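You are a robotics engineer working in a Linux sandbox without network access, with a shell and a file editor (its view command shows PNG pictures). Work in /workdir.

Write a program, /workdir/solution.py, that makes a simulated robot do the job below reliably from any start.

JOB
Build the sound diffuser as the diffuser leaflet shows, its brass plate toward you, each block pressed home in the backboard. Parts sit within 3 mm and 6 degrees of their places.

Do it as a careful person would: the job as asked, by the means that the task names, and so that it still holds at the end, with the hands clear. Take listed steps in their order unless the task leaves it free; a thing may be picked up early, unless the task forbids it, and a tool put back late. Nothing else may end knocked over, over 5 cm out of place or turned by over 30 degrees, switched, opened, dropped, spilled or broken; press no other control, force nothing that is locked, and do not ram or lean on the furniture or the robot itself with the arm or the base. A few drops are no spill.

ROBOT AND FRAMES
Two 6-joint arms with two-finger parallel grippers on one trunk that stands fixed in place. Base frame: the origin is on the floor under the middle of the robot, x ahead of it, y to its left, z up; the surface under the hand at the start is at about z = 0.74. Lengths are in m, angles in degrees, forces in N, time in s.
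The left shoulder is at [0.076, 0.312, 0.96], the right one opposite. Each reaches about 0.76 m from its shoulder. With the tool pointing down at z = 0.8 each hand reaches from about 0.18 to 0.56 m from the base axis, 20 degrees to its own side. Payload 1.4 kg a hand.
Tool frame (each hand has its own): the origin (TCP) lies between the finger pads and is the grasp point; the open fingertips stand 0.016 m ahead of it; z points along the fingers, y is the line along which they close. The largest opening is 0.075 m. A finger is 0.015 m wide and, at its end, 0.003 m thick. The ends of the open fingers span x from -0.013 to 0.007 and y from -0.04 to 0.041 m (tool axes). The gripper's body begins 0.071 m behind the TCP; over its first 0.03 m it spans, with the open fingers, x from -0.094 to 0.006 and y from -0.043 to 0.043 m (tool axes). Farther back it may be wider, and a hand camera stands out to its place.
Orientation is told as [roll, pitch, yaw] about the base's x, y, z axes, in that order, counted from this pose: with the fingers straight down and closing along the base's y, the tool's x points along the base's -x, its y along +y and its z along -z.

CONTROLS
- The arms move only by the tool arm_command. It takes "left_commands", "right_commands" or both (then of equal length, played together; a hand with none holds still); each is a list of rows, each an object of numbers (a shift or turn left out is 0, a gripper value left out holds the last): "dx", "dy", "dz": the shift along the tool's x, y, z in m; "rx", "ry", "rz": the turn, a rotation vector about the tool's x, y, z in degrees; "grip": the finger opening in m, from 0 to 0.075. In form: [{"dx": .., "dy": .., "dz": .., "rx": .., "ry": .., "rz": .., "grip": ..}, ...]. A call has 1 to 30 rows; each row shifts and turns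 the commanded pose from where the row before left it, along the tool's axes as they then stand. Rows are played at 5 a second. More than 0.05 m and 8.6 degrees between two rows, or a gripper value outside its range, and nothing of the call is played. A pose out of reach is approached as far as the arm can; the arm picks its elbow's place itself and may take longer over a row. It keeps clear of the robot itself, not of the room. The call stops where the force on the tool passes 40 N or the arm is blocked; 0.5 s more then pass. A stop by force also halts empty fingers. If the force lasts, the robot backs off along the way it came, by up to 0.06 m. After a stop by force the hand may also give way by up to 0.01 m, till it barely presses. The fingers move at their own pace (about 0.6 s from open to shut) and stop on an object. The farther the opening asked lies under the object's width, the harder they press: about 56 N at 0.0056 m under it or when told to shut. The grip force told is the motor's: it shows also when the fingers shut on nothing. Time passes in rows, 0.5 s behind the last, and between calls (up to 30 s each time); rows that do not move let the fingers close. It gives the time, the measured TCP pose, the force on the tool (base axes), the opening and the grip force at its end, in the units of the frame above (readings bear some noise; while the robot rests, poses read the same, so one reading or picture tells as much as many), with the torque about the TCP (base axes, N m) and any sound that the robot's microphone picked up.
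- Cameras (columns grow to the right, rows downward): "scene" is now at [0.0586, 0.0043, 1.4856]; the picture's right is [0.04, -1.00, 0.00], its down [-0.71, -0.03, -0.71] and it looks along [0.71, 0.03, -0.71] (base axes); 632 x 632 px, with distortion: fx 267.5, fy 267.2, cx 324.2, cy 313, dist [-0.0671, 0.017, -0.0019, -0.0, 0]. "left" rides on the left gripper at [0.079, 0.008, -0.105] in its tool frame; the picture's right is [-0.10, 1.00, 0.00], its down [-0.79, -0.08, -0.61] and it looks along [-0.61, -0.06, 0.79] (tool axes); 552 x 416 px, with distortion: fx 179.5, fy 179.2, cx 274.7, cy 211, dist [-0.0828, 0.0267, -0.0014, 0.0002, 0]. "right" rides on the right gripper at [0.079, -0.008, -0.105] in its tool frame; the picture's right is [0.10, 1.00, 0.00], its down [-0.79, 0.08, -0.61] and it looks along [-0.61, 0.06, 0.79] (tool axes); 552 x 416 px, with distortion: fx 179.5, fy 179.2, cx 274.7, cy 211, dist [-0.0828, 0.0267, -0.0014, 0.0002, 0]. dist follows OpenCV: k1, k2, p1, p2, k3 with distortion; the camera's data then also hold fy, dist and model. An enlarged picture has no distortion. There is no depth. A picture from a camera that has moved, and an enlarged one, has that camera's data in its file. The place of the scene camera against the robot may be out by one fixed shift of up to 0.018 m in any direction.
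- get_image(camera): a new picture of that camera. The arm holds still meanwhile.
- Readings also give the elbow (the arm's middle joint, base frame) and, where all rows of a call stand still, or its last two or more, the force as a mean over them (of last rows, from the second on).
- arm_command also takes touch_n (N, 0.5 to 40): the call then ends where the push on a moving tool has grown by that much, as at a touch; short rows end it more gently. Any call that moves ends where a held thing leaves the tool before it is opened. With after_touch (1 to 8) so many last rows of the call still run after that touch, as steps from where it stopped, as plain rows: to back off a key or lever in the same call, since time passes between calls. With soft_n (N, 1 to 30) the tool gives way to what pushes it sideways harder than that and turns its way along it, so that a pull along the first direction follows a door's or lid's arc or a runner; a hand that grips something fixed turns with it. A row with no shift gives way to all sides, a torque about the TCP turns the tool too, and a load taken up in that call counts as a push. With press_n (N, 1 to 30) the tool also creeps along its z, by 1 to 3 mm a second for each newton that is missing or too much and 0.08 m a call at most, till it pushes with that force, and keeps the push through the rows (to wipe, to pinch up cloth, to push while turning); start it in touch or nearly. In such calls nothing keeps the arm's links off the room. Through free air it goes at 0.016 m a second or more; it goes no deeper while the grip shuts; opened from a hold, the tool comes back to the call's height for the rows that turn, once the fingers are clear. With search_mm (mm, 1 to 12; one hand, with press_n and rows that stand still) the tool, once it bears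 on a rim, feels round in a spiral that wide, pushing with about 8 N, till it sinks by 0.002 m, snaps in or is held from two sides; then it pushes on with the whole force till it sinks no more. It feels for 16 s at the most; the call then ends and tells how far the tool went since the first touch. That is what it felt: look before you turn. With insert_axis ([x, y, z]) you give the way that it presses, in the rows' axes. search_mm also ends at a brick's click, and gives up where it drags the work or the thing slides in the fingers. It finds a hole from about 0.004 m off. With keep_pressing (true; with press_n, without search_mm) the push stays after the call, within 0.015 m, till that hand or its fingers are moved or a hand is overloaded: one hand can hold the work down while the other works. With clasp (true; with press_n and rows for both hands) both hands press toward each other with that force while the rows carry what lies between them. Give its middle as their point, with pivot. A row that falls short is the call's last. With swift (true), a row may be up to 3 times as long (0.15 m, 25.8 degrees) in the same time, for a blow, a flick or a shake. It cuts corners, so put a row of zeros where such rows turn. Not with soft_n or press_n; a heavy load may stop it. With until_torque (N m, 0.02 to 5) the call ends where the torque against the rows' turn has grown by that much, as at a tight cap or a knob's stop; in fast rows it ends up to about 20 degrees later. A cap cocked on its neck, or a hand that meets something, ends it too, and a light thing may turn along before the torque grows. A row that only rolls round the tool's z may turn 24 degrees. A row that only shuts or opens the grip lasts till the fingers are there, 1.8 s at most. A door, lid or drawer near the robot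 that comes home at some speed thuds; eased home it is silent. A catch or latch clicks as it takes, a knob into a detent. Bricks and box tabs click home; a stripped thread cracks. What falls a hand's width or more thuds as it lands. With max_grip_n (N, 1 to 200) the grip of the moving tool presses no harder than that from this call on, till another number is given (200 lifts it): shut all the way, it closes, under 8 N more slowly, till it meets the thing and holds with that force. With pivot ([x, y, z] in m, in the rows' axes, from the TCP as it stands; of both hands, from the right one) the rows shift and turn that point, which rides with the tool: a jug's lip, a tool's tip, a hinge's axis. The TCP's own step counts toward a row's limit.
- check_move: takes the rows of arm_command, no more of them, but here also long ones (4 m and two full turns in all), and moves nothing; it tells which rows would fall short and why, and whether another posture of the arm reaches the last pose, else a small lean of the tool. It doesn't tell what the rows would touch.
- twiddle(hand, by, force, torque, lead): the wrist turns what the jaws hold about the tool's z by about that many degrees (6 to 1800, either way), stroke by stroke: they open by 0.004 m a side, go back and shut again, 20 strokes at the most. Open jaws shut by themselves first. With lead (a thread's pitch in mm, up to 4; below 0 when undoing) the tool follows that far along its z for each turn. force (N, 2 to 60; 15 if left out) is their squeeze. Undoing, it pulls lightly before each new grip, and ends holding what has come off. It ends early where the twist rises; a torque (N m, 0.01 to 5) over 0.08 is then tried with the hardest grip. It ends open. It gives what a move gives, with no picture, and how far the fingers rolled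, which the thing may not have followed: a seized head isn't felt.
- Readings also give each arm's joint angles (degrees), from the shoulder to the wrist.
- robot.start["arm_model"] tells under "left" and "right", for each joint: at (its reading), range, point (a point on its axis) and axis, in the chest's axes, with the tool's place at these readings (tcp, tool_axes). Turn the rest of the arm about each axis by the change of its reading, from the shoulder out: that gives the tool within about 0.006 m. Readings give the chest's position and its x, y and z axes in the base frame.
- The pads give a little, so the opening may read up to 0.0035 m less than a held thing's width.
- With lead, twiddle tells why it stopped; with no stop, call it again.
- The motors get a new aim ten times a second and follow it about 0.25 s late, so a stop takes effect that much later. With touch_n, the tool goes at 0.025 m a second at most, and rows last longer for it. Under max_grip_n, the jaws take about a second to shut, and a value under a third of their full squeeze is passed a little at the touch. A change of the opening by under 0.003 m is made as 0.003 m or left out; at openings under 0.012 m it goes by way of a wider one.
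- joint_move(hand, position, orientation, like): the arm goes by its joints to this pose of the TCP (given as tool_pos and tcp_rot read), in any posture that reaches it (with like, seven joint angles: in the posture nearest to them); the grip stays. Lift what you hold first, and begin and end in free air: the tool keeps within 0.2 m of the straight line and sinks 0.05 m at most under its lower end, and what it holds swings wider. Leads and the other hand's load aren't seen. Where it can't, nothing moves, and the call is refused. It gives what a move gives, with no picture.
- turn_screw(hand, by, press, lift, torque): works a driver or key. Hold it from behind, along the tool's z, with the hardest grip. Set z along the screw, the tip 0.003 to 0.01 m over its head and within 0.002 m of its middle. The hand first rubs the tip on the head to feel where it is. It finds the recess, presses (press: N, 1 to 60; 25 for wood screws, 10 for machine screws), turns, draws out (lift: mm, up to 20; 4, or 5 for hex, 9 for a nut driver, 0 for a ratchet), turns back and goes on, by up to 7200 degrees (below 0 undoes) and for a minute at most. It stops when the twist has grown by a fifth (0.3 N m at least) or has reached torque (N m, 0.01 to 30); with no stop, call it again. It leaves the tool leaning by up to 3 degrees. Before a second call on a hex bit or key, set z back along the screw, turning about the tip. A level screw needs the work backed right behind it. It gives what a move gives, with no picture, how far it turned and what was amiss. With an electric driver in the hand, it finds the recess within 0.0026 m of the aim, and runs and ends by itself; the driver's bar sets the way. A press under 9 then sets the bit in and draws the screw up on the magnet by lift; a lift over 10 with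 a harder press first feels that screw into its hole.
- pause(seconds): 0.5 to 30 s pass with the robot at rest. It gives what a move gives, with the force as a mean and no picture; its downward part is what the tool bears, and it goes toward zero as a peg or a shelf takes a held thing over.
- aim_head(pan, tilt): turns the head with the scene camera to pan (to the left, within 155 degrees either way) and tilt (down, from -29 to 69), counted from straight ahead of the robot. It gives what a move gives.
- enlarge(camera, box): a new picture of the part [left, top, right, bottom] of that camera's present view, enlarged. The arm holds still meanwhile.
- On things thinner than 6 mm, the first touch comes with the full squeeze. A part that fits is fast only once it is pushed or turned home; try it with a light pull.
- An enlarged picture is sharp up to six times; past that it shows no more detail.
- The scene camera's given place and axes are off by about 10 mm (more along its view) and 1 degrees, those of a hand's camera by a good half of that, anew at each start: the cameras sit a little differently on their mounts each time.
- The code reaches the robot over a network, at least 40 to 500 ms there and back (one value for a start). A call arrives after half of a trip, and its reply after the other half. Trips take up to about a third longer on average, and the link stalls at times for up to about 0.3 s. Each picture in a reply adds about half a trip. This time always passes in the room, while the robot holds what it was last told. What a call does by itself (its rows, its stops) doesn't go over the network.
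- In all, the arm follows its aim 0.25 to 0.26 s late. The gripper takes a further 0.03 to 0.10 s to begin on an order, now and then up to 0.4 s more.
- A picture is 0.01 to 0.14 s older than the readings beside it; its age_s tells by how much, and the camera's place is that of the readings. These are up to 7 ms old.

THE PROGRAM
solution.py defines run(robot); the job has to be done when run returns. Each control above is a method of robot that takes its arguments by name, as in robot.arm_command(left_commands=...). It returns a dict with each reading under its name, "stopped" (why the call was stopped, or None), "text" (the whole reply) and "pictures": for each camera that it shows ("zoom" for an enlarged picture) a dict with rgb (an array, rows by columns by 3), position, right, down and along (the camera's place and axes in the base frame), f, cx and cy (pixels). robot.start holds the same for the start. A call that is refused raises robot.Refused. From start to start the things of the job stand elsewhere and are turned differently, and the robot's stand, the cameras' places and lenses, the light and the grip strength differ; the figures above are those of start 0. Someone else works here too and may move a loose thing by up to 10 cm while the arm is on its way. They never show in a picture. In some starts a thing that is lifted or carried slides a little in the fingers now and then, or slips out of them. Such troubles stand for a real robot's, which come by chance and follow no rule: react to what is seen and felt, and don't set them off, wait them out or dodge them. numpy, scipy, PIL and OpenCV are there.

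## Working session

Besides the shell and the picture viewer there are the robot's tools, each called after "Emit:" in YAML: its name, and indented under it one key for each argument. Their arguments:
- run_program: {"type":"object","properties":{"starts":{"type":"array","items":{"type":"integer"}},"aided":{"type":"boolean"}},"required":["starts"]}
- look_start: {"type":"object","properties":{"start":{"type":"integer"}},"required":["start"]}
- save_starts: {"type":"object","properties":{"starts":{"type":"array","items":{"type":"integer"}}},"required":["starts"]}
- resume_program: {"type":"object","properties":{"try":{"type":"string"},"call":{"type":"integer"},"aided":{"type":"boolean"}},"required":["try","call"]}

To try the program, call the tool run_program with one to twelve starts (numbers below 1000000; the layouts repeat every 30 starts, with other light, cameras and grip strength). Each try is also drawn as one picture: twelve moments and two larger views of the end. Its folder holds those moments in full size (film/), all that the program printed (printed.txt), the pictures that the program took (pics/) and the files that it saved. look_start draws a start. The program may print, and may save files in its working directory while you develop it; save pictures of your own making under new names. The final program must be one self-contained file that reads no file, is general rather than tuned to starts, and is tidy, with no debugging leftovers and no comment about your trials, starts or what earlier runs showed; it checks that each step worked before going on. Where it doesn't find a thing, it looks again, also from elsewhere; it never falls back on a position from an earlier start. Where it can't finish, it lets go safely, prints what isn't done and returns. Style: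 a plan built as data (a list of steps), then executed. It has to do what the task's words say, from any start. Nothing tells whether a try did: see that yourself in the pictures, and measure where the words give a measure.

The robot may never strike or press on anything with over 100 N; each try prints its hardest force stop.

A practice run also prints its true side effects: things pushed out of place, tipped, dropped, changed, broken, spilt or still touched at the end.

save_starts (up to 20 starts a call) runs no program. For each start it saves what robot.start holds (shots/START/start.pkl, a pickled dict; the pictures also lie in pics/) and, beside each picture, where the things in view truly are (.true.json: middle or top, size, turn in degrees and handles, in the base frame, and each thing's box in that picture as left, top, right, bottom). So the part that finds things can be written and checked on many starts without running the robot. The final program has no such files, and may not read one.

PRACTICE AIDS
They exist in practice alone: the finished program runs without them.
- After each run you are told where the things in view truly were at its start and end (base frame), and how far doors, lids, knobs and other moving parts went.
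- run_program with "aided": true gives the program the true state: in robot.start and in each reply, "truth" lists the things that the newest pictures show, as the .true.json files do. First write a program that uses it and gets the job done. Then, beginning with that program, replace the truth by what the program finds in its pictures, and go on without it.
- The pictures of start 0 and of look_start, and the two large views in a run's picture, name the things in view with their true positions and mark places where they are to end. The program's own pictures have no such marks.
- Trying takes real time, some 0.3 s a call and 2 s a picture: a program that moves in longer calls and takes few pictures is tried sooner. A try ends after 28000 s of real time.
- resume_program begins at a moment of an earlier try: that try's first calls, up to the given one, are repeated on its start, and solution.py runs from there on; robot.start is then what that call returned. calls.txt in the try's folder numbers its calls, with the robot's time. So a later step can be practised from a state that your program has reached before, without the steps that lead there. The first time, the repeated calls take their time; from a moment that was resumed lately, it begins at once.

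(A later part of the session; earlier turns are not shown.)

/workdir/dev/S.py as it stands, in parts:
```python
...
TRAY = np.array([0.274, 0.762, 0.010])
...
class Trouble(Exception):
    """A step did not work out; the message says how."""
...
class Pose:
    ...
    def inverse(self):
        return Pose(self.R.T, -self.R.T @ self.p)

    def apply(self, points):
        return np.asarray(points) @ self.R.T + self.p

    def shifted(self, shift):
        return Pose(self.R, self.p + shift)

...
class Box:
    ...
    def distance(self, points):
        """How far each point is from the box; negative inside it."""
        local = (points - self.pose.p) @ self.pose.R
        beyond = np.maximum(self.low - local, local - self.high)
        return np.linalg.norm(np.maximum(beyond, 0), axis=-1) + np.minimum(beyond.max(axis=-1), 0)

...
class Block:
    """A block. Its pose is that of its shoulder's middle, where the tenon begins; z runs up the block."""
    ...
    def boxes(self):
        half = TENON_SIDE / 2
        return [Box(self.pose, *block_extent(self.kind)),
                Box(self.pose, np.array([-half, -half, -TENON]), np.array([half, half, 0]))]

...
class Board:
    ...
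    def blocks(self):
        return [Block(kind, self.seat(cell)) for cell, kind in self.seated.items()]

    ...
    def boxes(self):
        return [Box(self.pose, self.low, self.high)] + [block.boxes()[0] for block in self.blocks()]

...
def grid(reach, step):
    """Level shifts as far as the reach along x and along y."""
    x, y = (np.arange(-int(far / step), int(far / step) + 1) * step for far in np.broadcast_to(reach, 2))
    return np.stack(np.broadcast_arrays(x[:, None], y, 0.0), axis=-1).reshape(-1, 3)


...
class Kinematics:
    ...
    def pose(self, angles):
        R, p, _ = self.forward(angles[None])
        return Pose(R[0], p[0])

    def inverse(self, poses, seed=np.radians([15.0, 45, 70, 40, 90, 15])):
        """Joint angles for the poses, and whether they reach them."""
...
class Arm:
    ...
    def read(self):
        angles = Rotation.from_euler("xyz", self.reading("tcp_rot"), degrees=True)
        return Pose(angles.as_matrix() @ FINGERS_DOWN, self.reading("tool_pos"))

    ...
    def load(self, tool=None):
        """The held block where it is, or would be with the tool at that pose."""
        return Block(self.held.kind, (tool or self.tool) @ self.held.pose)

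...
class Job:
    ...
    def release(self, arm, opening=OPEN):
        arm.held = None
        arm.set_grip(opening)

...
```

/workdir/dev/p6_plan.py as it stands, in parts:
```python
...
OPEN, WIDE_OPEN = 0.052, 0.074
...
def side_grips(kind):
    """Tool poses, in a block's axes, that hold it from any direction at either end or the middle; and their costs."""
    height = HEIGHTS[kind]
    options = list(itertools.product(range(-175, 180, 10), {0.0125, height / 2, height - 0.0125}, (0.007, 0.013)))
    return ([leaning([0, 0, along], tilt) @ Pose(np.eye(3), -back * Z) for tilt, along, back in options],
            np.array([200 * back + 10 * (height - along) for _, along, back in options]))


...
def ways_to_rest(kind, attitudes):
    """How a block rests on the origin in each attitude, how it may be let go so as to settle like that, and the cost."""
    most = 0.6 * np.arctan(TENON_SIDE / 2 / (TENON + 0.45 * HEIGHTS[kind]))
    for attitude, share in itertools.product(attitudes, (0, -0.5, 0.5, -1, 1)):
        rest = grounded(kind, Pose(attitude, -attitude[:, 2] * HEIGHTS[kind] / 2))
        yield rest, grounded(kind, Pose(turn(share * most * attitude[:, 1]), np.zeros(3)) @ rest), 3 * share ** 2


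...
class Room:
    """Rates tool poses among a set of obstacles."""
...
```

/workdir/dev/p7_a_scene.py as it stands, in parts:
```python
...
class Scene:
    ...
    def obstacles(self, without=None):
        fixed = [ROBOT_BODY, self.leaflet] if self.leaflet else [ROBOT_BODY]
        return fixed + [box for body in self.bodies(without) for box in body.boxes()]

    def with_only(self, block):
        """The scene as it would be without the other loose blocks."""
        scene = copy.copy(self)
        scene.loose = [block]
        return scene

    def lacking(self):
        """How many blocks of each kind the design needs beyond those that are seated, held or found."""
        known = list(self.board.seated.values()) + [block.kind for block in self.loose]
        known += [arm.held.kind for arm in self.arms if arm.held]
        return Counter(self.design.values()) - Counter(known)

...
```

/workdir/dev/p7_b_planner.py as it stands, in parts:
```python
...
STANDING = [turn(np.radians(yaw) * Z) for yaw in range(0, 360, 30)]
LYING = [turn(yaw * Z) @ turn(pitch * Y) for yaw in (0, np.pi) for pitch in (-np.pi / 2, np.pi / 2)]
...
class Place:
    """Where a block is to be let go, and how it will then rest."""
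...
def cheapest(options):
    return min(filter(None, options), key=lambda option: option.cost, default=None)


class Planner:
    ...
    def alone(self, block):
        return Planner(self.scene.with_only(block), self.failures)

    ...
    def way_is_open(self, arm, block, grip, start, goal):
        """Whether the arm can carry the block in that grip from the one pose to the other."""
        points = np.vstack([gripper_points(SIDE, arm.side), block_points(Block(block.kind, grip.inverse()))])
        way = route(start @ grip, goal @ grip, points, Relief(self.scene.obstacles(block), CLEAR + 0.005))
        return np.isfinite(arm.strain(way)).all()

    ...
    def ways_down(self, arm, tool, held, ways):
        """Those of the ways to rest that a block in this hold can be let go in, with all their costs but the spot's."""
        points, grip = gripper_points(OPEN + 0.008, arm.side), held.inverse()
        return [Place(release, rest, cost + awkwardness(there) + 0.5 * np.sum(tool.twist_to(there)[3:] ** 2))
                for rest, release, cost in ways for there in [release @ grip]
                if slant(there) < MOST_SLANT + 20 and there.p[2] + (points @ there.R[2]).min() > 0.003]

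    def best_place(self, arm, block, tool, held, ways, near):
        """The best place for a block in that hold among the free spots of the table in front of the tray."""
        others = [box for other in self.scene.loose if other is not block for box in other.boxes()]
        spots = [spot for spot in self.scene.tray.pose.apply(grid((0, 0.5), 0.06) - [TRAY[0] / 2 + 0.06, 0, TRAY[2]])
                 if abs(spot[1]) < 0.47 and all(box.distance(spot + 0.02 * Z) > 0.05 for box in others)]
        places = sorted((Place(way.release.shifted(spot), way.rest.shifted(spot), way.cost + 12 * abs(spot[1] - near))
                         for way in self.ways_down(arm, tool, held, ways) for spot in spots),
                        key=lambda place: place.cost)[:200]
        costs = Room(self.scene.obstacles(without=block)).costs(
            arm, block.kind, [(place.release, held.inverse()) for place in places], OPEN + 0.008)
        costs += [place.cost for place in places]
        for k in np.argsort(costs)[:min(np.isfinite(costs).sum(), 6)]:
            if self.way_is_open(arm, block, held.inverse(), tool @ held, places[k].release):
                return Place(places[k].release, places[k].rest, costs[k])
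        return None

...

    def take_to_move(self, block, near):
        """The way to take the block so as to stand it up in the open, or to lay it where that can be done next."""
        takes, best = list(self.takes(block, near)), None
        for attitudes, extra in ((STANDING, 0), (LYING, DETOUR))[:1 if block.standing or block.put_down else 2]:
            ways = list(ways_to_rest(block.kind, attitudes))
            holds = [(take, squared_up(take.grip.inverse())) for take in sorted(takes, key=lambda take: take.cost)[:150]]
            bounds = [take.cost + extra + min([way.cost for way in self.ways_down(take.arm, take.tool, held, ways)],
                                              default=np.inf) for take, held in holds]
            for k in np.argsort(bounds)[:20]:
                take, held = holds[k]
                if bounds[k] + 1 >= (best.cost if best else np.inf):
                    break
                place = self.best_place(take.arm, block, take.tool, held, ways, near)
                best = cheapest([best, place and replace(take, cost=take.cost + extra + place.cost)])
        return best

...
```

```bash
cd /workdir/dev; python3 - <<'E'
s=open('p7_b_planner.py').read()
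old=s[s.index("    def best_place("):s.index("    def take_to_move(")]
new='''    def places(self, arm, block, tool, held, ways, near):
        """Places for a block in that hold on the free table in front of the tray, the best first."""
        others = [box for other in self.scene.loose if other is not block for box in other.boxes()]
        spots = [spot for spot in self.scene.tray.pose.apply(grid((0, 0.5), 0.06) - [TRAY[0] / 2 + 0.06, 0, TRAY[2]])
                 if abs(spot[1]) < 0.47 and all(box.distance(spot + 0.02 * Z) > 0.05 for box in others)]
        places = sorted((Place(way.release.shifted(spot), way.rest.shifted(spot), way.cost + 12 * abs(spot[1] - near))
                         for way in self.ways_down(arm, tool, held, ways) for spot in spots),
                        key=lambda place: place.cost)[:200]
        costs = Room(self.scene.obstacles(without=block)).costs(
            arm, block.kind, [(place.release, held.inverse()) for place in places], OPEN + 0.008)
        costs += [place.cost for place in places]
        best = {}
        for k in np.argsort(costs)[:np.isfinite(costs).sum()]:
            best.setdefault((*places[k].rest.p.round(3), *places[k].rest.R[:, 2].round(1)), k)
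        for k in list(best.values())[:12]:
            if self.way_is_open(arm, block, held.inverse(), tool @ held, places[k].release):
                yield replace(places[k], cost=costs[k])

    def cost_to_stand(self, kind, rest, near):
        """What it would cost to stand up a block that has been laid down like this."""
        block = Block(kind, rest)
        block.put_down = True
        take = Planner(self.scene.having(self.scene.loose + [block]), self.failures).take_to_move(block, near)
        return take.cost if take else 100

    def place_for(self, arm, near):
        """Where to put the held block: standing if that can be done, else lying, else just as it is held."""
        block, as_held = arm.load(), [attitude @ arm.load().pose.R for attitude in STANDING]
        for attitudes in (STANDING, LYING, as_held):
            ways = ways_to_rest(block.kind, attitudes)
            places = self.places(arm, block, arm.tool, arm.held.pose, ways, 0.2 * arm.side if attitudes is LYING else near)
            if attitudes is LYING:
                places = [replace(place, cost=place.cost + self.cost_to_stand(block.kind, place.rest, near))
                          for place in places]
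            place = cheapest(places)
            if place:
                return place
        raise Trouble(f"there is no place to put the {block.name} down")

'''
s=s.replace(old,new)
s=s.replace("place = self.best_place(take.arm, block, take.tool, held, ways, near)","place = next(self.places(take.arm, block, take.tool, held, ways, near), None)")
s=s.replace("self.scene.with_only(block)","self.scene.having([block])")
open('p7_b_planner.py','w').write(s)
s=open('p7_a_scene.py').read()
old=s[s.index("    def with_only("):s.index("    def lacking(")]
new='''    def having(self, blocks):
        """The scene as it would be with just these loose blocks."""
        scene = copy.copy(self)
        scene.loose = blocks
        return scene

'''
s=s.replace(old,new); open('p7_a_scene.py','w').write(s)
s=open('p6_plan.py').read()
s=s.replace("""    options = list(itertools.product(range(-175, 180, 10), {0.0125, height / 2, height - 0.0125}, (0.007, 0.013)))""","""    options = list(itertools.product(range(-175, 180, 10), {0.0125, height / 2, height - 0.0125}, (0.007, 0.013, 0.022)))""")
s=s.replace("np.array([200 * back + 10 * (height - along) for _, along, back in options])","np.array([(back / 0.008) ** 2 + 10 * (height - along) for _, along, back in options])")
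open('p6_plan.py','w').write(s)
E
./build.sh tail.py
export OMP_NUM_THREADS=1 OPENBLAS_NUM_THREADS=1; (timeout 570 python3 m5.py 3 lying 20 > /tmp/a.txt &  timeout 570 python3 m5.py 5 lying 20 > /tmp/b.txt; wait); cat /tmp/a.txt /tmp/b.txt | sed 's/0.055999999999999994/0.056/; s/ open 0.056//; s/lying //g' | grep -v "extra tall (0, 2) left e.*0.052" | awk '/^[0-9]/{p=($0~/False/); print; next} p{print}' | cut -c1-200; grep -h -- '->' /tmp/a.txt /tmp/b.txt | grep -c .
```

```text
0 step 4 m(635,-206) z=[0.8, 0.6, 0.0] True moves 3 worst 9s
1 step 12 e(527,224) z=[0.32, 0.95, 0.0] True moves 1 worst 2s
2 step 6 m(539,-209) z=[0.7, 0.71, 0.0] True moves 2 worst 2s
3 step 3 s(448,-184) z=[-0.99, 0.12, 0.0] True moves 2 worst 2s
4 step 3 s(481,-219) z=[0.88, -0.47, 0.0] True moves 2 worst 1s
5 step 9 t(582,-356) z=[-0.9, 0.44, 0.0] True moves 3 worst 10s
6 step 11 e(559,342) z=[0.97, -0.26, 0.0] True moves 2 worst 2s
7 step 13 e(508,-291) z=[0.99, -0.16, 0.0] True moves 2 worst 2s
8 step 13 e(501,-318) z=[0.67, 0.74, 0.0] True moves 2 worst 2s
9 step 0 s(697,162) z=[-0.82, 0.58, 0.0] True moves 3 worst 8s
10 step 9 t(613,-228) z=[0.34, -0.94, 0.0] True moves 2 worst 2s
11 step 9 t(642,-340) z=[-0.85, 0.53, 0.0] True moves 1 worst 3s
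12 step 13 e(464,-375) z=[0.94, -0.34, 0.0] True moves 2 worst 2s
13 step 7 t(507,295) z=[0.68, 0.74, 0.0] True moves 2 worst 2s
14 step 7 t(495,293) z=[0.28, -0.96, 0.0] True moves 2 worst 2s
15 step 0 s(531,123) z=[0.93, 0.37, 0.0] True moves 2 worst 1s
16 step 2 s(397,179) z=[0.58, -0.81, 0.0] True moves 2 worst 1s
17 step 9 t(390,-347) z=[0.17, 0.99, 0.0] True moves 1 worst 2s
18 step 2 s(429,211) z=[-0.91, 0.41, 0.0] True moves 1 worst 1s
19 step 8 t(339,-245) z=[0.34, 0.94, 0.0] True moves 1 worst 2s
0 step 7 t(464,261) z=[-0.67, 0.74, 0.0] True moves 1 worst 3s
1 step 7 t(481,300) z=[0.63, -0.78, 0.0] True moves 2 worst 2s
2 step 5 m(442,228) z=[-0.98, -0.22, 0.0] True moves 1 worst 3s
3 step 3 s(333,-239) z=[0.92, -0.39, 0.0] True moves 2 worst 1s
4 step 1 s(508,129) z=[0.95, -0.31, 0.0] True moves 2 worst 1s
5 step 3 s(366,-243) z=[0.28, 0.96, 0.0] True moves 1 worst 1s
6 step 11 e(493,193) z=[0.86, -0.51, 0.0] True moves 2 worst 2s
7 step 13 e(556,-317) z=[0.93, -0.37, 0.0] True moves 2 worst 2s
8 step 3 s(396,-249) z=[0.85, 0.53, 0.0] True moves 2 worst 1s
9 step 8 t(616,-281) z=[0.99, 0.14, 0.0] True moves 2 worst 2s
10 step 5 m(456,159) z=[0.92, 0.39, 0.0] True moves 2 worst 2s
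11 step 6 m(533,-191) z=[0.51, -0.86, 0.0] True moves 2 worst 2s
12 step 0 s(655,101) z=[-0.11, -0.99, 0.0] False moves 0 worst 1s
  3 short (2, 4) NO TAKE 0.5s
13 step 12 e(605,239) z=[0.79, 0.62, 0.0] True moves 2 worst 2s
14 step 13 e(483,-325) z=[0.93, 0.36, 0.0] True moves 2 worst 2s
15 step 12 e(656,211) z=[0.36, 0.93, 0.0] True moves 2 worst 2s
16 step 3 s(375,-289) z=[0.61, 0.8, 0.0] True moves 2 worst 1s
17 step 7 t(546,345) z=[0.52, -0.85, 0.0] True moves 2 worst 2s
18 step 9 t(553,-291) z=[0.3, -0.95, 0.0] True moves 2 worst 2s
19 step 13 e(499,-288) z=[-0.31, -0.95, 0.0] True moves 1 worst 3s
72
```

Emit:
run_program:
  starts: [4,18,19,0]
  aided: true

```text
start 4: the program ran to its end; ended at 702 s after 459 calls; force stops 0; side effects: none; picture: runs/024_start4/film.png
truly, at the start (base frame, m): short block middle [0.45, 0.22, 0.768], turned -93.0 degrees; tall block middle [0.61, -0.29, 0.793], turned -93.0 degrees; medium block middle [0.53, -0.215, 0.781], turned -91.0 degrees; tall block middle [0.51, 0.295, 0.793], turned -90.0 degrees; short block middle [0.45, -0.215, 0.768], turned -89.0 degrees; medium block middle [0.45, 0.145, 0.781], turned -83.0 degrees; extra tall block middle [0.53, 0.22, 0.806], turned -86.0 degrees; short block middle [0.53, 0.145, 0.768], turned -88.0 degrees; extra tall block middle [0.51, -0.365, 0.806], turned -83.0 degrees; tall block middle [0.45, -0.29, 0.793], turned -94.0 degrees; short block middle [0.61, 0.145, 0.768], turned -95.0 degrees; extra tall block middle [0.61, 0.22, 0.806], turned -88.0 degrees; medium block middle [0.61, -0.215, 0.781], turned -96.0 degrees; tall block middle [0.53, -0.29, 0.793], turned -97.0 degrees; reel deck zero button middle [0.258, 0.625, 0.894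], slid to -0.0 (shut 0.0, open 0.002); reel deck stop button middle [0.216, 0.625, 0.894], slid to -0.0 (shut 0.0, open 0.002)
truly, at the end (base frame, m): short block middle [0.516, -0.076, 0.779], turned -91.0 degrees; tall block middle [0.474, -0.076, 0.804], turned -91.0 degrees; medium block middle [0.474, -0.034, 0.791], turned -91.0 degrees; tall block middle [0.559, 0.049, 0.804], turned -91.0 degrees; short block middle [0.473, -0.118, 0.779], turned -90.0 degrees; medium block middle [0.517, 0.05, 0.791], turned -91.0 degrees; extra tall block middle [0.517, 0.008, 0.816], turned -90.0 degrees; short block middle [0.559, 0.007, 0.779], turned -91.0 degrees; extra tall block middle [0.515, -0.118, 0.816], turned -91.0 degrees; tall block middle [0.475, 0.008, 0.804], turned -91.0 degrees; short block middle [0.475, 0.05, 0.779], turned -91.0 degrees; extra tall block middle [0.558, -0.035, 0.816], turned -90.0 degrees; medium block middle [0.558, -0.077, 0.791], turned -91.0 degrees; tall block middle [0.557, -0.119, 0.804], turned -91.0 degrees; reel deck zero button middle [0.258, 0.625, 0.894], slid to -0.0 (shut 0.0, open 0.002); reel deck stop button middle [0.216, 0.625, 0.894], slid to -0.0 (shut 0.0, open 0.002)
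truly, parts that move: reel deck zero button slides from 0 (shut) to 2 (open) mm: -0 at the start, -0 to -0 on the way, -0 at the end; reel deck stop button slides from 0 (shut) to 2 (open) mm: -0 at the start, -0 to -0 on the way, -0 at the end
Seat the extra tall block of row 2, column 2: the extra tall block has slipped out of the left hand
The diffuser is built.

start 18: the program ran to its end; ended at 832 s after 498 calls; force stops 0; side effects: none; picture: runs/024_start18/film.png
truly, at the start (base frame, m): short block middle [0.45, 0.22, 0.768], turned -93.0 degrees; tall block middle [0.61, -0.29, 0.793], turned -93.0 degrees; medium block middle [0.53, -0.215, 0.781], turned -91.0 degrees; tall block middle [0.51, 0.295, 0.793], turned -90.0 degrees; short block middle [0.45, -0.215, 0.768], turned -89.0 degrees; medium block middle [0.45, 0.145, 0.781], turned -83.0 degrees; extra tall block middle [0.53, 0.22, 0.806], turned -86.0 degrees; short block middle [0.53, 0.145, 0.768], turned -88.0 degrees; extra tall block middle [0.51, -0.365, 0.806], turned -83.0 degrees; tall block middle [0.45, -0.29, 0.793], turned -94.0 degrees; short block middle [0.61, 0.145, 0.768], turned -95.0 degrees; extra tall block middle [0.61, 0.22, 0.806], turned -88.0 degrees; medium block middle [0.61, -0.215, 0.781], turned -96.0 degrees; tall block middle [0.53, -0.29, 0.793], turned -97.0 degrees; diffuser backboard middle [0.52, -0.035, 0.761], turned -90.0 degrees; diffuser tray middle [0.56, -0.035, 0.751], turned -90.0 degrees
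truly, at the end (base frame, m): short block middle [0.514, -0.077, 0.779], turned -90.0 degrees; tall block middle [0.472, -0.076, 0.804], turned -91.0 degrees; medium block middle [0.472, -0.034, 0.791], turned -91.0 degrees; tall block middle [0.557, 0.049, 0.804], turned -90.0 degrees; short block middle [0.472, -0.118, 0.779], turned -90.0 degrees; medium block middle [0.515, 0.049, 0.791], turned -91.0 degrees; extra tall block middle [0.556, -0.035, 0.816], turned -89.0 degrees; short block middle [0.557, 0.007, 0.779], turned -91.0 degrees; extra tall block middle [0.514, -0.119, 0.816], turned -90.0 degrees; tall block middle [0.473, 0.008, 0.804], turned -91.0 degrees; short block middle [0.473, 0.05, 0.779], turned -90.0 degrees; extra tall block middle [0.515, 0.007, 0.816], turned -90.0 degrees; medium block middle [0.556, -0.077, 0.791], turned -90.0 degrees; tall block middle [0.556, -0.119, 0.804], turned -90.0 degrees; reel deck zero button middle [0.258, 0.625, 0.894], slid to -0.0 (shut 0.0, open 0.002); reel deck stop button middle [0.216, 0.625, 0.894], slid to -0.0 (shut 0.0, open 0.002)
truly, parts that move: reel deck stop button slides from 0 (shut) to 2 (open) mm: -0 at the start, -0 to -0 on the way, -0 at the end; reel deck zero button slides from 0 (shut) to 2 (open) mm: -0 at the start, -0 to -0 on the way, -0 at the end
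Seat the tall block of row 1, column 1: the tall block has slipped out of the left hand
Seat the tall block of row 1, column 1: the left hand's picture does not show the things where they were
Seat the tall block of row 3, column 2: the tall block has slipped out of the right hand
The diffuser is built.

start 19: the program ran to its end; ended at 526 s after 365 calls; force stops 0; side effects: none; picture: runs/024_start19/film.png
truly, at the start (base frame, m): short block middle [0.45, 0.22, 0.768], turned -93.0 degrees; tall block middle [0.61, -0.29, 0.793], turned -93.0 degrees; medium block middle [0.53, -0.215, 0.781], turned -91.0 degrees; tall block middle [0.51, 0.295, 0.793], turned -90.0 degrees; short block middle [0.45, -0.215, 0.768], turned -89.0 degrees; medium block middle [0.45, 0.145, 0.781], turned -83.0 degrees; extra tall block middle [0.53, 0.22, 0.806], turned -86.0 degrees; short block middle [0.53, 0.145, 0.768], turned -88.0 degrees; extra tall block middle [0.51, -0.365, 0.806], turned -83.0 degrees; tall block middle [0.45, -0.29, 0.793], turned -94.0 degrees; short block middle [0.61, 0.145, 0.768], turned -95.0 degrees; extra tall block middle [0.61, 0.22, 0.806], turned -88.0 degrees; medium block middle [0.61, -0.215, 0.781], turned -96.0 degrees; tall block middle [0.53, -0.29, 0.793], turned -97.0 degrees; diffuser backboard middle [0.52, -0.035, 0.761], turned -90.0 degrees; diffuser tray middle [0.56, -0.035, 0.751], turned -90.0 degrees
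truly, at the end (base frame, m): short block middle [0.519, -0.077, 0.779], turned -90.0 degrees; tall block middle [0.477, -0.077, 0.804], turned -91.0 degrees; medium block middle [0.477, -0.035, 0.791], turned -90.0 degrees; tall block middle [0.561, 0.049, 0.804], turned -90.0 degrees; short block middle [0.477, -0.119, 0.779], turned -90.0 degrees; medium block middle [0.519, 0.049, 0.791], turned -90.0 degrees; extra tall block middle [0.519, 0.007, 0.816], turned -90.0 degrees; short block middle [0.477, 0.049, 0.779], turned -90.0 degrees; extra tall block middle [0.519, -0.119, 0.816], turned -91.0 degrees; tall block middle [0.561, -0.119, 0.804], turned -90.0 degrees; short block middle [0.561, 0.007, 0.779], turned -90.0 degrees; extra tall block middle [0.561, -0.035, 0.816], turned -89.0 degrees; medium block middle [0.561, -0.077, 0.791], turned -90.0 degrees; tall block middle [0.477, 0.007, 0.804], turned -90.0 degrees; reel deck zero button middle [0.258, 0.625, 0.894], slid to -0.0 (shut 0.0, open 0.002); reel deck stop button middle [0.216, 0.625, 0.894], slid to -0.0 (shut 0.0, open 0.002)
truly, parts that move: reel deck zero button slides from 0 (shut) to 2 (open) mm: -0 at the start, -0 to -0 on the way, -0 at the end; reel deck stop button slides from 0 (shut) to 2 (open) mm: -0 at the start, -0 to -0 on the way, -0 at the end
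Seat the tall block of row 3, column 4: the tall block has slipped out of the right hand
The diffuser is built.

start 0: the program ran to its end; ended at 504 s after 382 calls; force stops 0; side effects: none; picture: runs/024_start0/film.png
truly, at the start (base frame, m): short block middle [0.45, 0.22, 0.768], turned -93.0 degrees; tall block middle [0.61, -0.29, 0.793], turned -93.0 degrees; medium block middle [0.53, -0.215, 0.781], turned -91.0 degrees; tall block middle [0.51, 0.295, 0.793], turned -90.0 degrees; short block middle [0.45, -0.215, 0.768], turned -89.0 degrees; medium block middle [0.45, 0.145, 0.781], turned -83.0 degrees; extra tall block middle [0.53, 0.22, 0.806], turned -86.0 degrees; short block middle [0.53, 0.145, 0.768], turned -88.0 degrees; extra tall block middle [0.51, -0.365, 0.806], turned -83.0 degrees; tall block middle [0.45, -0.29, 0.793], turned -94.0 degrees; short block middle [0.61, 0.145, 0.768], turned -95.0 degrees; extra tall block middle [0.61, 0.22, 0.806], turned -88.0 degrees; medium block middle [0.61, -0.215, 0.781], turned -96.0 degrees; tall block middle [0.53, -0.29, 0.793], turned -97.0 degrees; reel deck zero button middle [0.258, 0.625, 0.894], slid to -0.0 (shut 0.0, open 0.002); reel deck stop button middle [0.216, 0.625, 0.894], slid to -0.0 (shut 0.0, open 0.002)
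truly, at the end (base frame, m): short block middle [0.52, -0.077, 0.779], turned -90.0 degrees; tall block middle [0.478, 0.007, 0.804], turned -90.0 degrees; medium block middle [0.478, -0.035, 0.791], turned -90.0 degrees; tall block middle [0.562, 0.049, 0.804], turned -90.0 degrees; short block middle [0.478, -0.119, 0.779], turned -90.0 degrees; medium block middle [0.52, 0.049, 0.791], turned -90.0 degrees; extra tall block middle [0.562, -0.035, 0.816], turned -90.0 degrees; short block middle [0.478, 0.049, 0.779], turned -90.0 degrees; extra tall block middle [0.52, -0.119, 0.816], turned -91.0 degrees; tall block middle [0.562, -0.119, 0.804], turned -90.0 degrees; extra tall block middle [0.52, 0.007, 0.816], turned -89.0 degrees; medium block middle [0.562, -0.077, 0.791], turned -90.0 degrees; tall block middle [0.478, -0.077, 0.804], turned -90.0 degrees; reel deck zero button middle [0.258, 0.625, 0.894], slid to -0.0 (shut 0.0, open 0.002); reel deck stop button middle [0.216, 0.625, 0.894], slid to -0.0 (shut 0.0, open 0.002); reel deck play button middle [0.174, 0.625, 0.894], slid to -0.0 (shut 0.0, open 0.002)
truly, parts that move: reel deck zero button slides from 0 (shut) to 2 (open) mm: -0 at the start, -0 to -0 on the way, -0 at the end; reel deck stop button slides from 0 (shut) to 2 (open) mm: -0 at the start, -0 to -0 on the way, -0 at the end; reel deck play button slides from 0 (shut) to 2 (open) mm: -0 at the start, -0 to -0 on the way, -0 at the end
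Seat the medium block of row 1, column 4: the medium block has slipped out of the right hand
The diffuser is built.
```

```bash
cd /workdir; mkdir -p dev/v024; cp dev/p*.py dev/tail.py dev/v024/; for r in 4 18; do echo == $r; grep -v '  move\|  look\|  push\|  grip\|\] pick$\|\] lower$\|\] press$\|  check \|snap' runs/024_start$r/log.txt | sed 's/0.055999999999999994/0.056/; s/  */ /g' | awk '/choose/ && /near None/ {next} {print}' | cut -c1-230; done
```

```text
== 4
[ 7 4.7] find_loose 5.3s [('t', 456, -291, 762, -4), ('e', 528, 223, 762, 5), ('e', 517, -365, 762, 7), ('m', 612, -211, 762, 82), ('t', 536, -289, 762, 83), ('m', 448, 148, 762, 10), ('e', 606, 224, 762, 2), ('t', 615, -287, 762,
[ 7 4.7] survey 7.2s board [520.5 -33.4 772. ] 1.0 [('t', 456, -291, 762, -4), ('e', 528, 223, 762, 5), ('e', 517, -365, 762, 7), ('m', 612, -211, 762, 82), ('t', 536, -289, 762, 83), ('m', 448, 148, 762, 10), ('e', 606, 224, 762,
[ 7 4.7] calibrate
[ 13 22.6] calibrate
[ 19 31.2] search_by_hand
[ 93 156.1] ODD diffuser backboard [0.517, -0.035, 0.761] -90.0
[ 198 326.2] LOAD 0.96 tib change [0.1 0. 6.2] [ 0.2 0.4 -0. ]
[ 325 516.3] ODD extra tall block [0.555, -0.034, 0.887] yaw -91.0 tilt 1
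[ 330 521.0] ODD extra tall block [0.56, -0.036, 0.879] yaw -90.0 tilt 1
[ 335 526.7] ODD extra tall block [0.557, -0.033, 0.866] yaw -91.0 tilt 1
[ 338 530.0] ODD extra tall block [0.558, -0.034, 0.863] yaw -91.0 tilt 1
[ 338 530.0] LOAD 0.93 tib change [-0. 0. 5.4] [ 0.6 -1.2 -0.3]
[ 341 533.0] ODD extra tall block [0.556, -0.032, 0.875] yaw -91.0 tilt 0
[ 343 535.9] ODD extra tall block [0.558, -0.033, 0.85] yaw -91.0 tilt 1
[ 345 537.8] ODD extra tall block [0.558, -0.034, 0.828] yaw -90.0 tilt 1
[ 348 541.1] ODD extra tall block [0.558, -0.034, 0.826] yaw -90.0 tilt 1
[ 351 544.3] ODD extra tall block [0.557, -0.032, 0.841] yaw -90.0 tilt 0
[ 356 550.3] ODD extra tall block [0.557, -0.034, 0.832] yaw -90.0 tilt 1
[ 358 552.6] LOAD 0.69 tib change [-1.7 0.1 1.5] [-0.1 3.6 0.2]
[ 370 572.7] !! arm_command [] stopped in row 6: the held thing left the tool; the commande
[ 370 572.7] PRINT Seat the extra tall block of row 2, column 2: the extra tall block has slipped out of the left hand
[ 370 572.7] regroup
[ 373 577.0] ODD extra tall block [0.531, 0.195, 0.806] yaw -87.0 tilt 0
[ 375 577.0] find_loose 3.4s [('e', 529, 198, 762, 4)]
[ 375 577.0] survey 3.6s board [517.6 -32.3 772. ] 0.2 [('e', 524, -365, 762, 8), ('e', 529, 198, 762, 4)] lacking {}
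[ 375 577.0] search_by_hand
[ 377 584.9] find_loose 1.1s [('e', 529, 197, 762, 3)]
[ 377 584.9] examine 1.2s ('e', 529, 198, 762, 4) -> ('e', 529, 197, 762, 3) 
[ 459 701.1] PRINT The diffuser is built.
== 18
[ 7 5.5] find_loose 5.2s [('t', 443, -299, 762, -4), ('t', 523, -298, 762, 82), ('e', 520, 216, 762, 4), ('t', 603, -297, 762, -3), ('e', 598, 216, 762, 2), ('e', 504, -374, 762, 7), ('m', 522, -222, 762, -1), ('m', 439, 140, 762,
[ 7 5.5] survey 7.1s board [509.7 -41.7 772. ] 0.5 [('t', 443, -299, 762, -4), ('t', 523, -298, 762, 82), ('e', 520, 216, 762, 4), ('t', 603, -297, 762, -3), ('e', 598, 216, 762, 2), ('e', 504, -374, 762, 7), ('m', 522, -222, 762,
[ 7 5.5] calibrate
[ 13 23.8] calibrate
[ 18 31.5] search_by_hand
[ 50 88.8] ODD diffuser backboard [0.517, -0.034, 0.761] -90.0
[ 128 225.3] LOAD 0.96 tib change [-0.9 0.2 5.8] [-0.1 -0.2 0. ]
[ 130 227.6] LOAD 0.91 tib change [ 2.1 -0.3 4.3] [ 0.1 0.6 -0.2]
[ 181 309.4] !! arm_command [] stopped in row 5: the held thing left the tool; the commande
[ 181 309.4] PRINT Seat the tall block of row 1, column 1: the tall block has slipped out of the left hand
[ 181 309.4] regroup
[ 184 313.4] ODD tall block [0.577, 0.289, 0.77] yaw -90.0 tilt 90
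[ 186 313.4] find_loose 3.2s [('t', 'FALLEN', [570, 285, 770], [1.0, -0.01, 0.0])]
[ 186 313.4] survey 3.5s board [504.8 -41.6 772. ] -0.1 [('t', 449, -298, 762, -3), ('t', 529, -297, 762, 85), ('e', 521, 213, 762, 6), ('t', 610, -296, 762, -3), ('e', 600, 215, 762, 2), ('e', 511, -373, 762, 8), ('t', 'FALLEN', 
[ 186 313.4] search_by_hand
[ 186 313.4] choose ('tall', (0, 0)) 5.3s left ('e', 600, 215, 762, 2) yaw 2 slant 35 z [0.57, 0.02, -0.82] tib [-4. 0. 93.2] open 0.056 cost 1.9 near 0.45
[ 192 333.1] put_down
[ 192 333.1] place_for 0.1s ('e', 346, 440, 752, 0) yaw -0 slant 35 z [0.57, -0.0, -0.82] cost 0.5
[ 195 340.2] ODD extra tall block [0.363, 0.446, 0.813] yaw -91.0 tilt 1
[ 195 340.2] LOAD 0.94 tib change [0.1 0.2 5.5] [-0.2 0.1 -0.1]
[ 195 340.2] place_for 0.1s ('e', 346, 440, 752, 0) yaw -0 slant 35 z [0.57, -0.0, -0.82] cost 0.5
[ 197 342.1] ODD extra tall block [0.362, 0.445, 0.818] yaw -91.0 tilt 1
[ 200 347.5] put at ('e', 346, 440, 752, 0)
[ 200 347.5] choose ('tall', (0, 0)) 1.8s left ('t', 'FALLEN', [572, 284, 770], [1.0, -0.0, 0.0]) yaw -0 slant 25 z [0.42, -0.0, -0.91] tib [-6.3 0. 59.5] open 0.056 cost 9.3 near 0.04
[ 203 353.6] ODD extra tall block [0.361, 0.444, 0.796] yaw -91.0 tilt 0
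[ 203 353.6] find_loose 1.6s [('t', 'FALLEN', [573, 284, 770], [1.0, 0.0, 0.0])]
[ 203 353.6] examine 1.6s ('t', 'FALLEN', [572, 284, 770], [1.0, -0.0, 0.0]) -> ('t', 'FALLEN', [573, 284, 770], [1.0, 0.0, 0.0]) 
[ 203 353.6] choose ('tall', (0, 0)) 1.8s left ('t', 'FALLEN', [573, 284, 770], [1.0, 0.0, 0.0]) yaw 0 slant 25 z [0.42, 0.0, -0.91] tib [-6.3 0. 59.5] open 0.056 cost 9.3 near 0.04
[ 207 361.3] ODD tall block [0.5, 0.276, 0.77] yaw -90.0 tilt 90
[ 207 361.3] PRINT Seat the tall block of row 1, column 1: the left hand's picture does not show the things where they were
[ 207 361.3] regroup
[ 212 366.9] find_loose 3.3s [('t', 'FALLEN', [493, 272, 770], [1.0, 0.0, 0.0])]
[ 212 366.9] survey 3.6s board [504.8 -41.6 772. ] -0.2 [('t', 449, -298, 762, -3), ('t', 529, -297, 762, 85), ('e', 520, 215, 762, 5), ('t', 610, -296, 762, -3), ('e', 511, -373, 762, 8), ('e', 346, 440, 752, 0), ('t', 'FALLEN', 
[ 212 366.9] search_by_hand
[ 212 366.9] choose ('tall', (0, 0)) 6.9s left ('e', 520, 215, 762, 5) yaw 5 slant 25 z [0.42, 0.03, -0.91] tib [-3. -0. 93.8] open 0.056 cost 2.6 near 0.45
[ 218 387.5] put_down
[ 218 387.5] place_for 0.1s ('e', 347, 320, 752, 0) yaw -0 slant 25 z [0.42, -0.0, -0.91] cost 1.7
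[ 224 397.5] put at ('e', 347, 320, 752, 0)
[ 224 397.5] choose ('tall', (0, 0)) 2.1s left ('t', 'FALLEN', [494, 270, 770], [1.0, 0.01, 0.0]) yaw 0 slant 5 z [0.09, 0.0, -1.0] tib [-7. 0. 61.9] open 0.056 cost 9.3 near 0.04
[ 227 403.3] ODD extra tall block [0.361, 0.325, 0.796] yaw -91.0 tilt 0
[ 227 403.3] find_loose 1.3s [('t', 'FALLEN', [494, 272, 770], [1.0, 0.0, 0.0])]
[ 227 403.3] examine 1.4s ('t', 'FALLEN', [494, 270, 770], [1.0, 0.01, 0.0]) -> ('t', 'FALLEN', [494, 272, 770], [1.0, 0.0, 0.0]) 
[ 227 403.3] choose ('tall', (0, 0)) 2.2s left ('t', 'FALLEN', [494, 272, 770], [1.0, 0.0, 0.0]) yaw 0 slant 5 z [0.09, 0.0, -1.0] tib [-7. 0. 61.9] open 0.056 cost 9.4 near 0.04
[ 234 416.2] put_down
[ 234 416.2] place_for 5.5s ('t', 'FALLEN', [348, 200, 760], [1.0, 0.0, 0.0]) yaw -0 slant 5 z [0.09, -0.0, -1.0] cost 6.5
[ 240 430.7] put at ('t', 'FALLEN', [348, 200, 760], [1.0, 0.0, 0.0])
[ 240 430.7] choose ('tall', (0, 0)) 1.9s left ('t', 'FALLEN', [348, 200, 760], [1.0, 0.0, 0.0]) yaw -0 slant 25 z [-0.42, 0.0, -0.91] tib [-6.3 0. 65.5] open 0.056 cost 6.5 near 0.04
[ 243 436.0] ODD tall block [0.356, 0.208, 0.76] yaw -90.0 tilt 90
[ 243 436.0] find_loose 1.1s [('t', 'FALLEN', [350, 200, 760], [1.0, 0.0, 0.0])]
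[ 243 436.0] examine 1.2s ('t', 'FALLEN', [348, 200, 760], [1.0, 0.0, 0.0]) -> ('t', 'FALLEN', [350, 200, 760], [1.0, 0.0, 0.0]) 
[ 243 436.0] choose ('tall', (0, 0)) 1.9s left ('t', 'FALLEN', [350, 200, 760], [1.0, 0.0, 0.0]) yaw 0 slant 25 z [-0.42, -0.0, -0.91] tib [-6.3 0. 40.5] open 0.056 cost 6.8 near 0.04
[ 250 449.5] put_down
[ 250 449.5] place_for 0.1s ('t', 349, 20, 752, -30) yaw -30 slant 59 z [0.75, -0.43, -0.51] cost 5.5
[ 256 461.2] put at ('t', 349, 20, 752, -30)
[ 259 465.4] ODD tall block [0.363, 0.027, 0.783] yaw -120.0 tilt 0
[ 259 465.4] find_loose 1.3s [('t', 353, 18, 752, -29)]
[ 259 465.4] examine 1.6s ('t', 349, 20, 752, -30) -> ('t', 353, 18, 752, -29) 
[ 282 500.8] ODD diffuser backboard [0.514, -0.035, 0.761] -90.0
[ 318 557.0] PRINT Seat the tall block of row 3, column 2: the tall block has slipped out of the right hand
[ 318 557.0] regroup
[ 324 562.6] find_loose 2.9s [('t', 600, -297, 762, -4)]
[ 324 562.6] survey 3.2s board [504.6 -41.4 772. ] 0.0 [('t', 444, -298, 762, -3), ('e', 505, -373, 762, 7), ('e', 346, 437, 752, 0), ('e', 347, 319, 752, 0), ('t', 600, -297, 762, -4)] lacking {}
[ 324 562.6] search_by_hand
[ 333 580.6] LOAD 0.9 tib change [0.8 0. 4.8] [-0. 0.6 -0.1]
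[ 349 603.0] find_loose 1.2s [('t', 602, -298, 762, -3)]
[ 349 603.0] examine 1.2s ('t', 601, -296, 762, -4) -> ('t', 602, -298, 762, -3) 
[ 375 642.2] find_loose 1.6s [('e', 347, 317, 752, 0)]
[ 375 642.2] examine 1.7s ('e', 347, 319, 752, 0) -> ('e', 347, 317, 752, 0) 
[ 377 646.4] find_loose 1.2s [('e', 345, 438, 752, 0)]
[ 377 646.4] examine 1.4s ('e', 346, 437, 752, 0) -> ('e', 345, 438, 752, 0) 
[ 398 677.6] LOAD 0.89 tib change [-0.3 0.1 4. ] [ 0.5 0.1 -0.3]
[ 413 700.0] ODD extra tall block [0.556, -0.035, 0.839] yaw -90.0 tilt 1
[ 436 738.9] ODD extra tall block [0.511, 0.006, 0.943] yaw -91.0 tilt 0
[ 440 742.7] ODD extra tall block [0.516, 0.006, 0.895] yaw -90.0 tilt 1
[ 442 745.2] ODD extra tall block [0.519, 0.008, 0.883] yaw -90.0 tilt 2
[ 444 747.8] ODD extra tall block [0.518, 0.007, 0.874] yaw -90.0 tilt 2
[ 446 750.2] ODD extra tall block [0.517, 0.006, 0.859] yaw -90.0 tilt 2
[ 498 831.2] PRINT The diffuser is built.
```

```bash
cd /workdir; for r in 19 0; do echo == $r; grep -v '  move\|  look\|  push\|  grip\|\] pick$\|\] lower$\|\] press$\|  check \|snap' runs/024_start$r/log.txt | sed 's/0.055999999999999994/0.056/; s/  */ /g' | awk '/choose/ && /near None/ {next} {print}' | cut -c1-230; done
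```

```text
== 19
[ 7 5.1] find_loose 5.2s [('t', 437, -310, 762, -5), ('e', 496, -386, 762, 5), ('e', 518, 200, 762, 4), ('e', 597, 199, 762, 1), ('m', 438, 127, 762, 8), ('t', 516, -310, 762, -7), ('t', 596, -310, 762, -4), ('s', 517, 126, 762, 3
[ 7 5.1] survey 7.1s board [506.9 -54.7 772. ] -0.3 [('t', 437, -310, 762, -5), ('e', 496, -386, 762, 5), ('e', 518, 200, 762, 4), ('e', 597, 199, 762, 1), ('m', 438, 127, 762, 8), ('t', 516, -310, 762, -7), ('t', 596, -310, 762, 
[ 7 5.1] calibrate
[ 12 20.8] calibrate
[ 17 27.3] search_by_hand
[ 238 352.4] PRINT Seat the tall block of row 3, column 4: the tall block has slipped out of the right hand
[ 238 352.4] regroup
[ 242 357.3] ODD tall block [0.606, -0.29, 0.793] yaw -93.0 tilt 0
[ 244 357.3] find_loose 3.1s [('t', 592, -311, 762, -4)]
[ 244 357.3] survey 3.3s board [505.9 -53.9 772. ] -0.4 [('e', 498, -386, 762, 6), ('e', 519, 201, 762, 5), ('e', 600, 200, 762, 1), ('t', 592, -311, 762, -4)] lacking {}
[ 244 357.3] search_by_hand
[ 246 364.1] find_loose 1.3s [('t', 595, -310, 762, -3)]
[ 246 364.1] examine 1.3s ('t', 592, -311, 762, -4) -> ('t', 595, -310, 762, -3) 
[ 365 526.1] PRINT The diffuser is built.
== 0
[ 7 4.5] find_loose 5.4s [('t', 444, -288, 762, -5), ('t', 523, -288, 762, 81), ('e', 528, 225, 762, 4), ('m', 602, -211, 762, 81), ('e', 607, 224, 762, 1), ('t', 603, -287, 762, 84), ('m', 447, 150, 762, 8), ('e', 504, -363, 762,
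[ 7 4.5] survey 7.3s board [514.6 -32. 772. ] -0.3 [('t', 444, -288, 762, -5), ('t', 523, -288, 762, 81), ('e', 528, 225, 762, 4), ('m', 602, -211, 762, 81), ('e', 607, 224, 762, 1), ('t', 603, -287, 762, 84), ('m', 447, 150, 762,
[ 7 4.5] calibrate
[ 13 19.6] calibrate
[ 18 26.1] search_by_hand
[ 97 130.5] !! arm_command [] stopped in row 4: the held thing left the tool; the commande
[ 97 130.5] PRINT Seat the medium block of row 1, column 4: the medium block has slipped out of the right hand
[ 97 130.5] regroup
[ 101 136.0] ODD medium block [0.608, -0.193, 0.781] yaw -94.0 tilt 0
[ 103 136.0] find_loose 2.9s [('m', 600, -190, 762, -5)]
[ 103 136.0] survey 3.2s board [514.9 -31.9 772. ] -0.3 [('t', 444, -287, 762, -4), ('t', 523, -287, 762, 82), ('e', 526, 223, 762, 4), ('e', 606, 223, 762, 1), ('t', 603, -288, 762, 86), ('m', 446, 149, 762, 7), ('e', 503, -363, 
[ 103 136.0] search_by_hand
[ 105 142.7] find_loose 1.5s [('m', 602, -190, 762, -5)]
[ 105 142.7] examine 1.7s ('m', 600, -190, 762, -5) -> ('m', 602, -190, 762, -5) 
[ 382 504.4] PRINT The diffuser is built.
```

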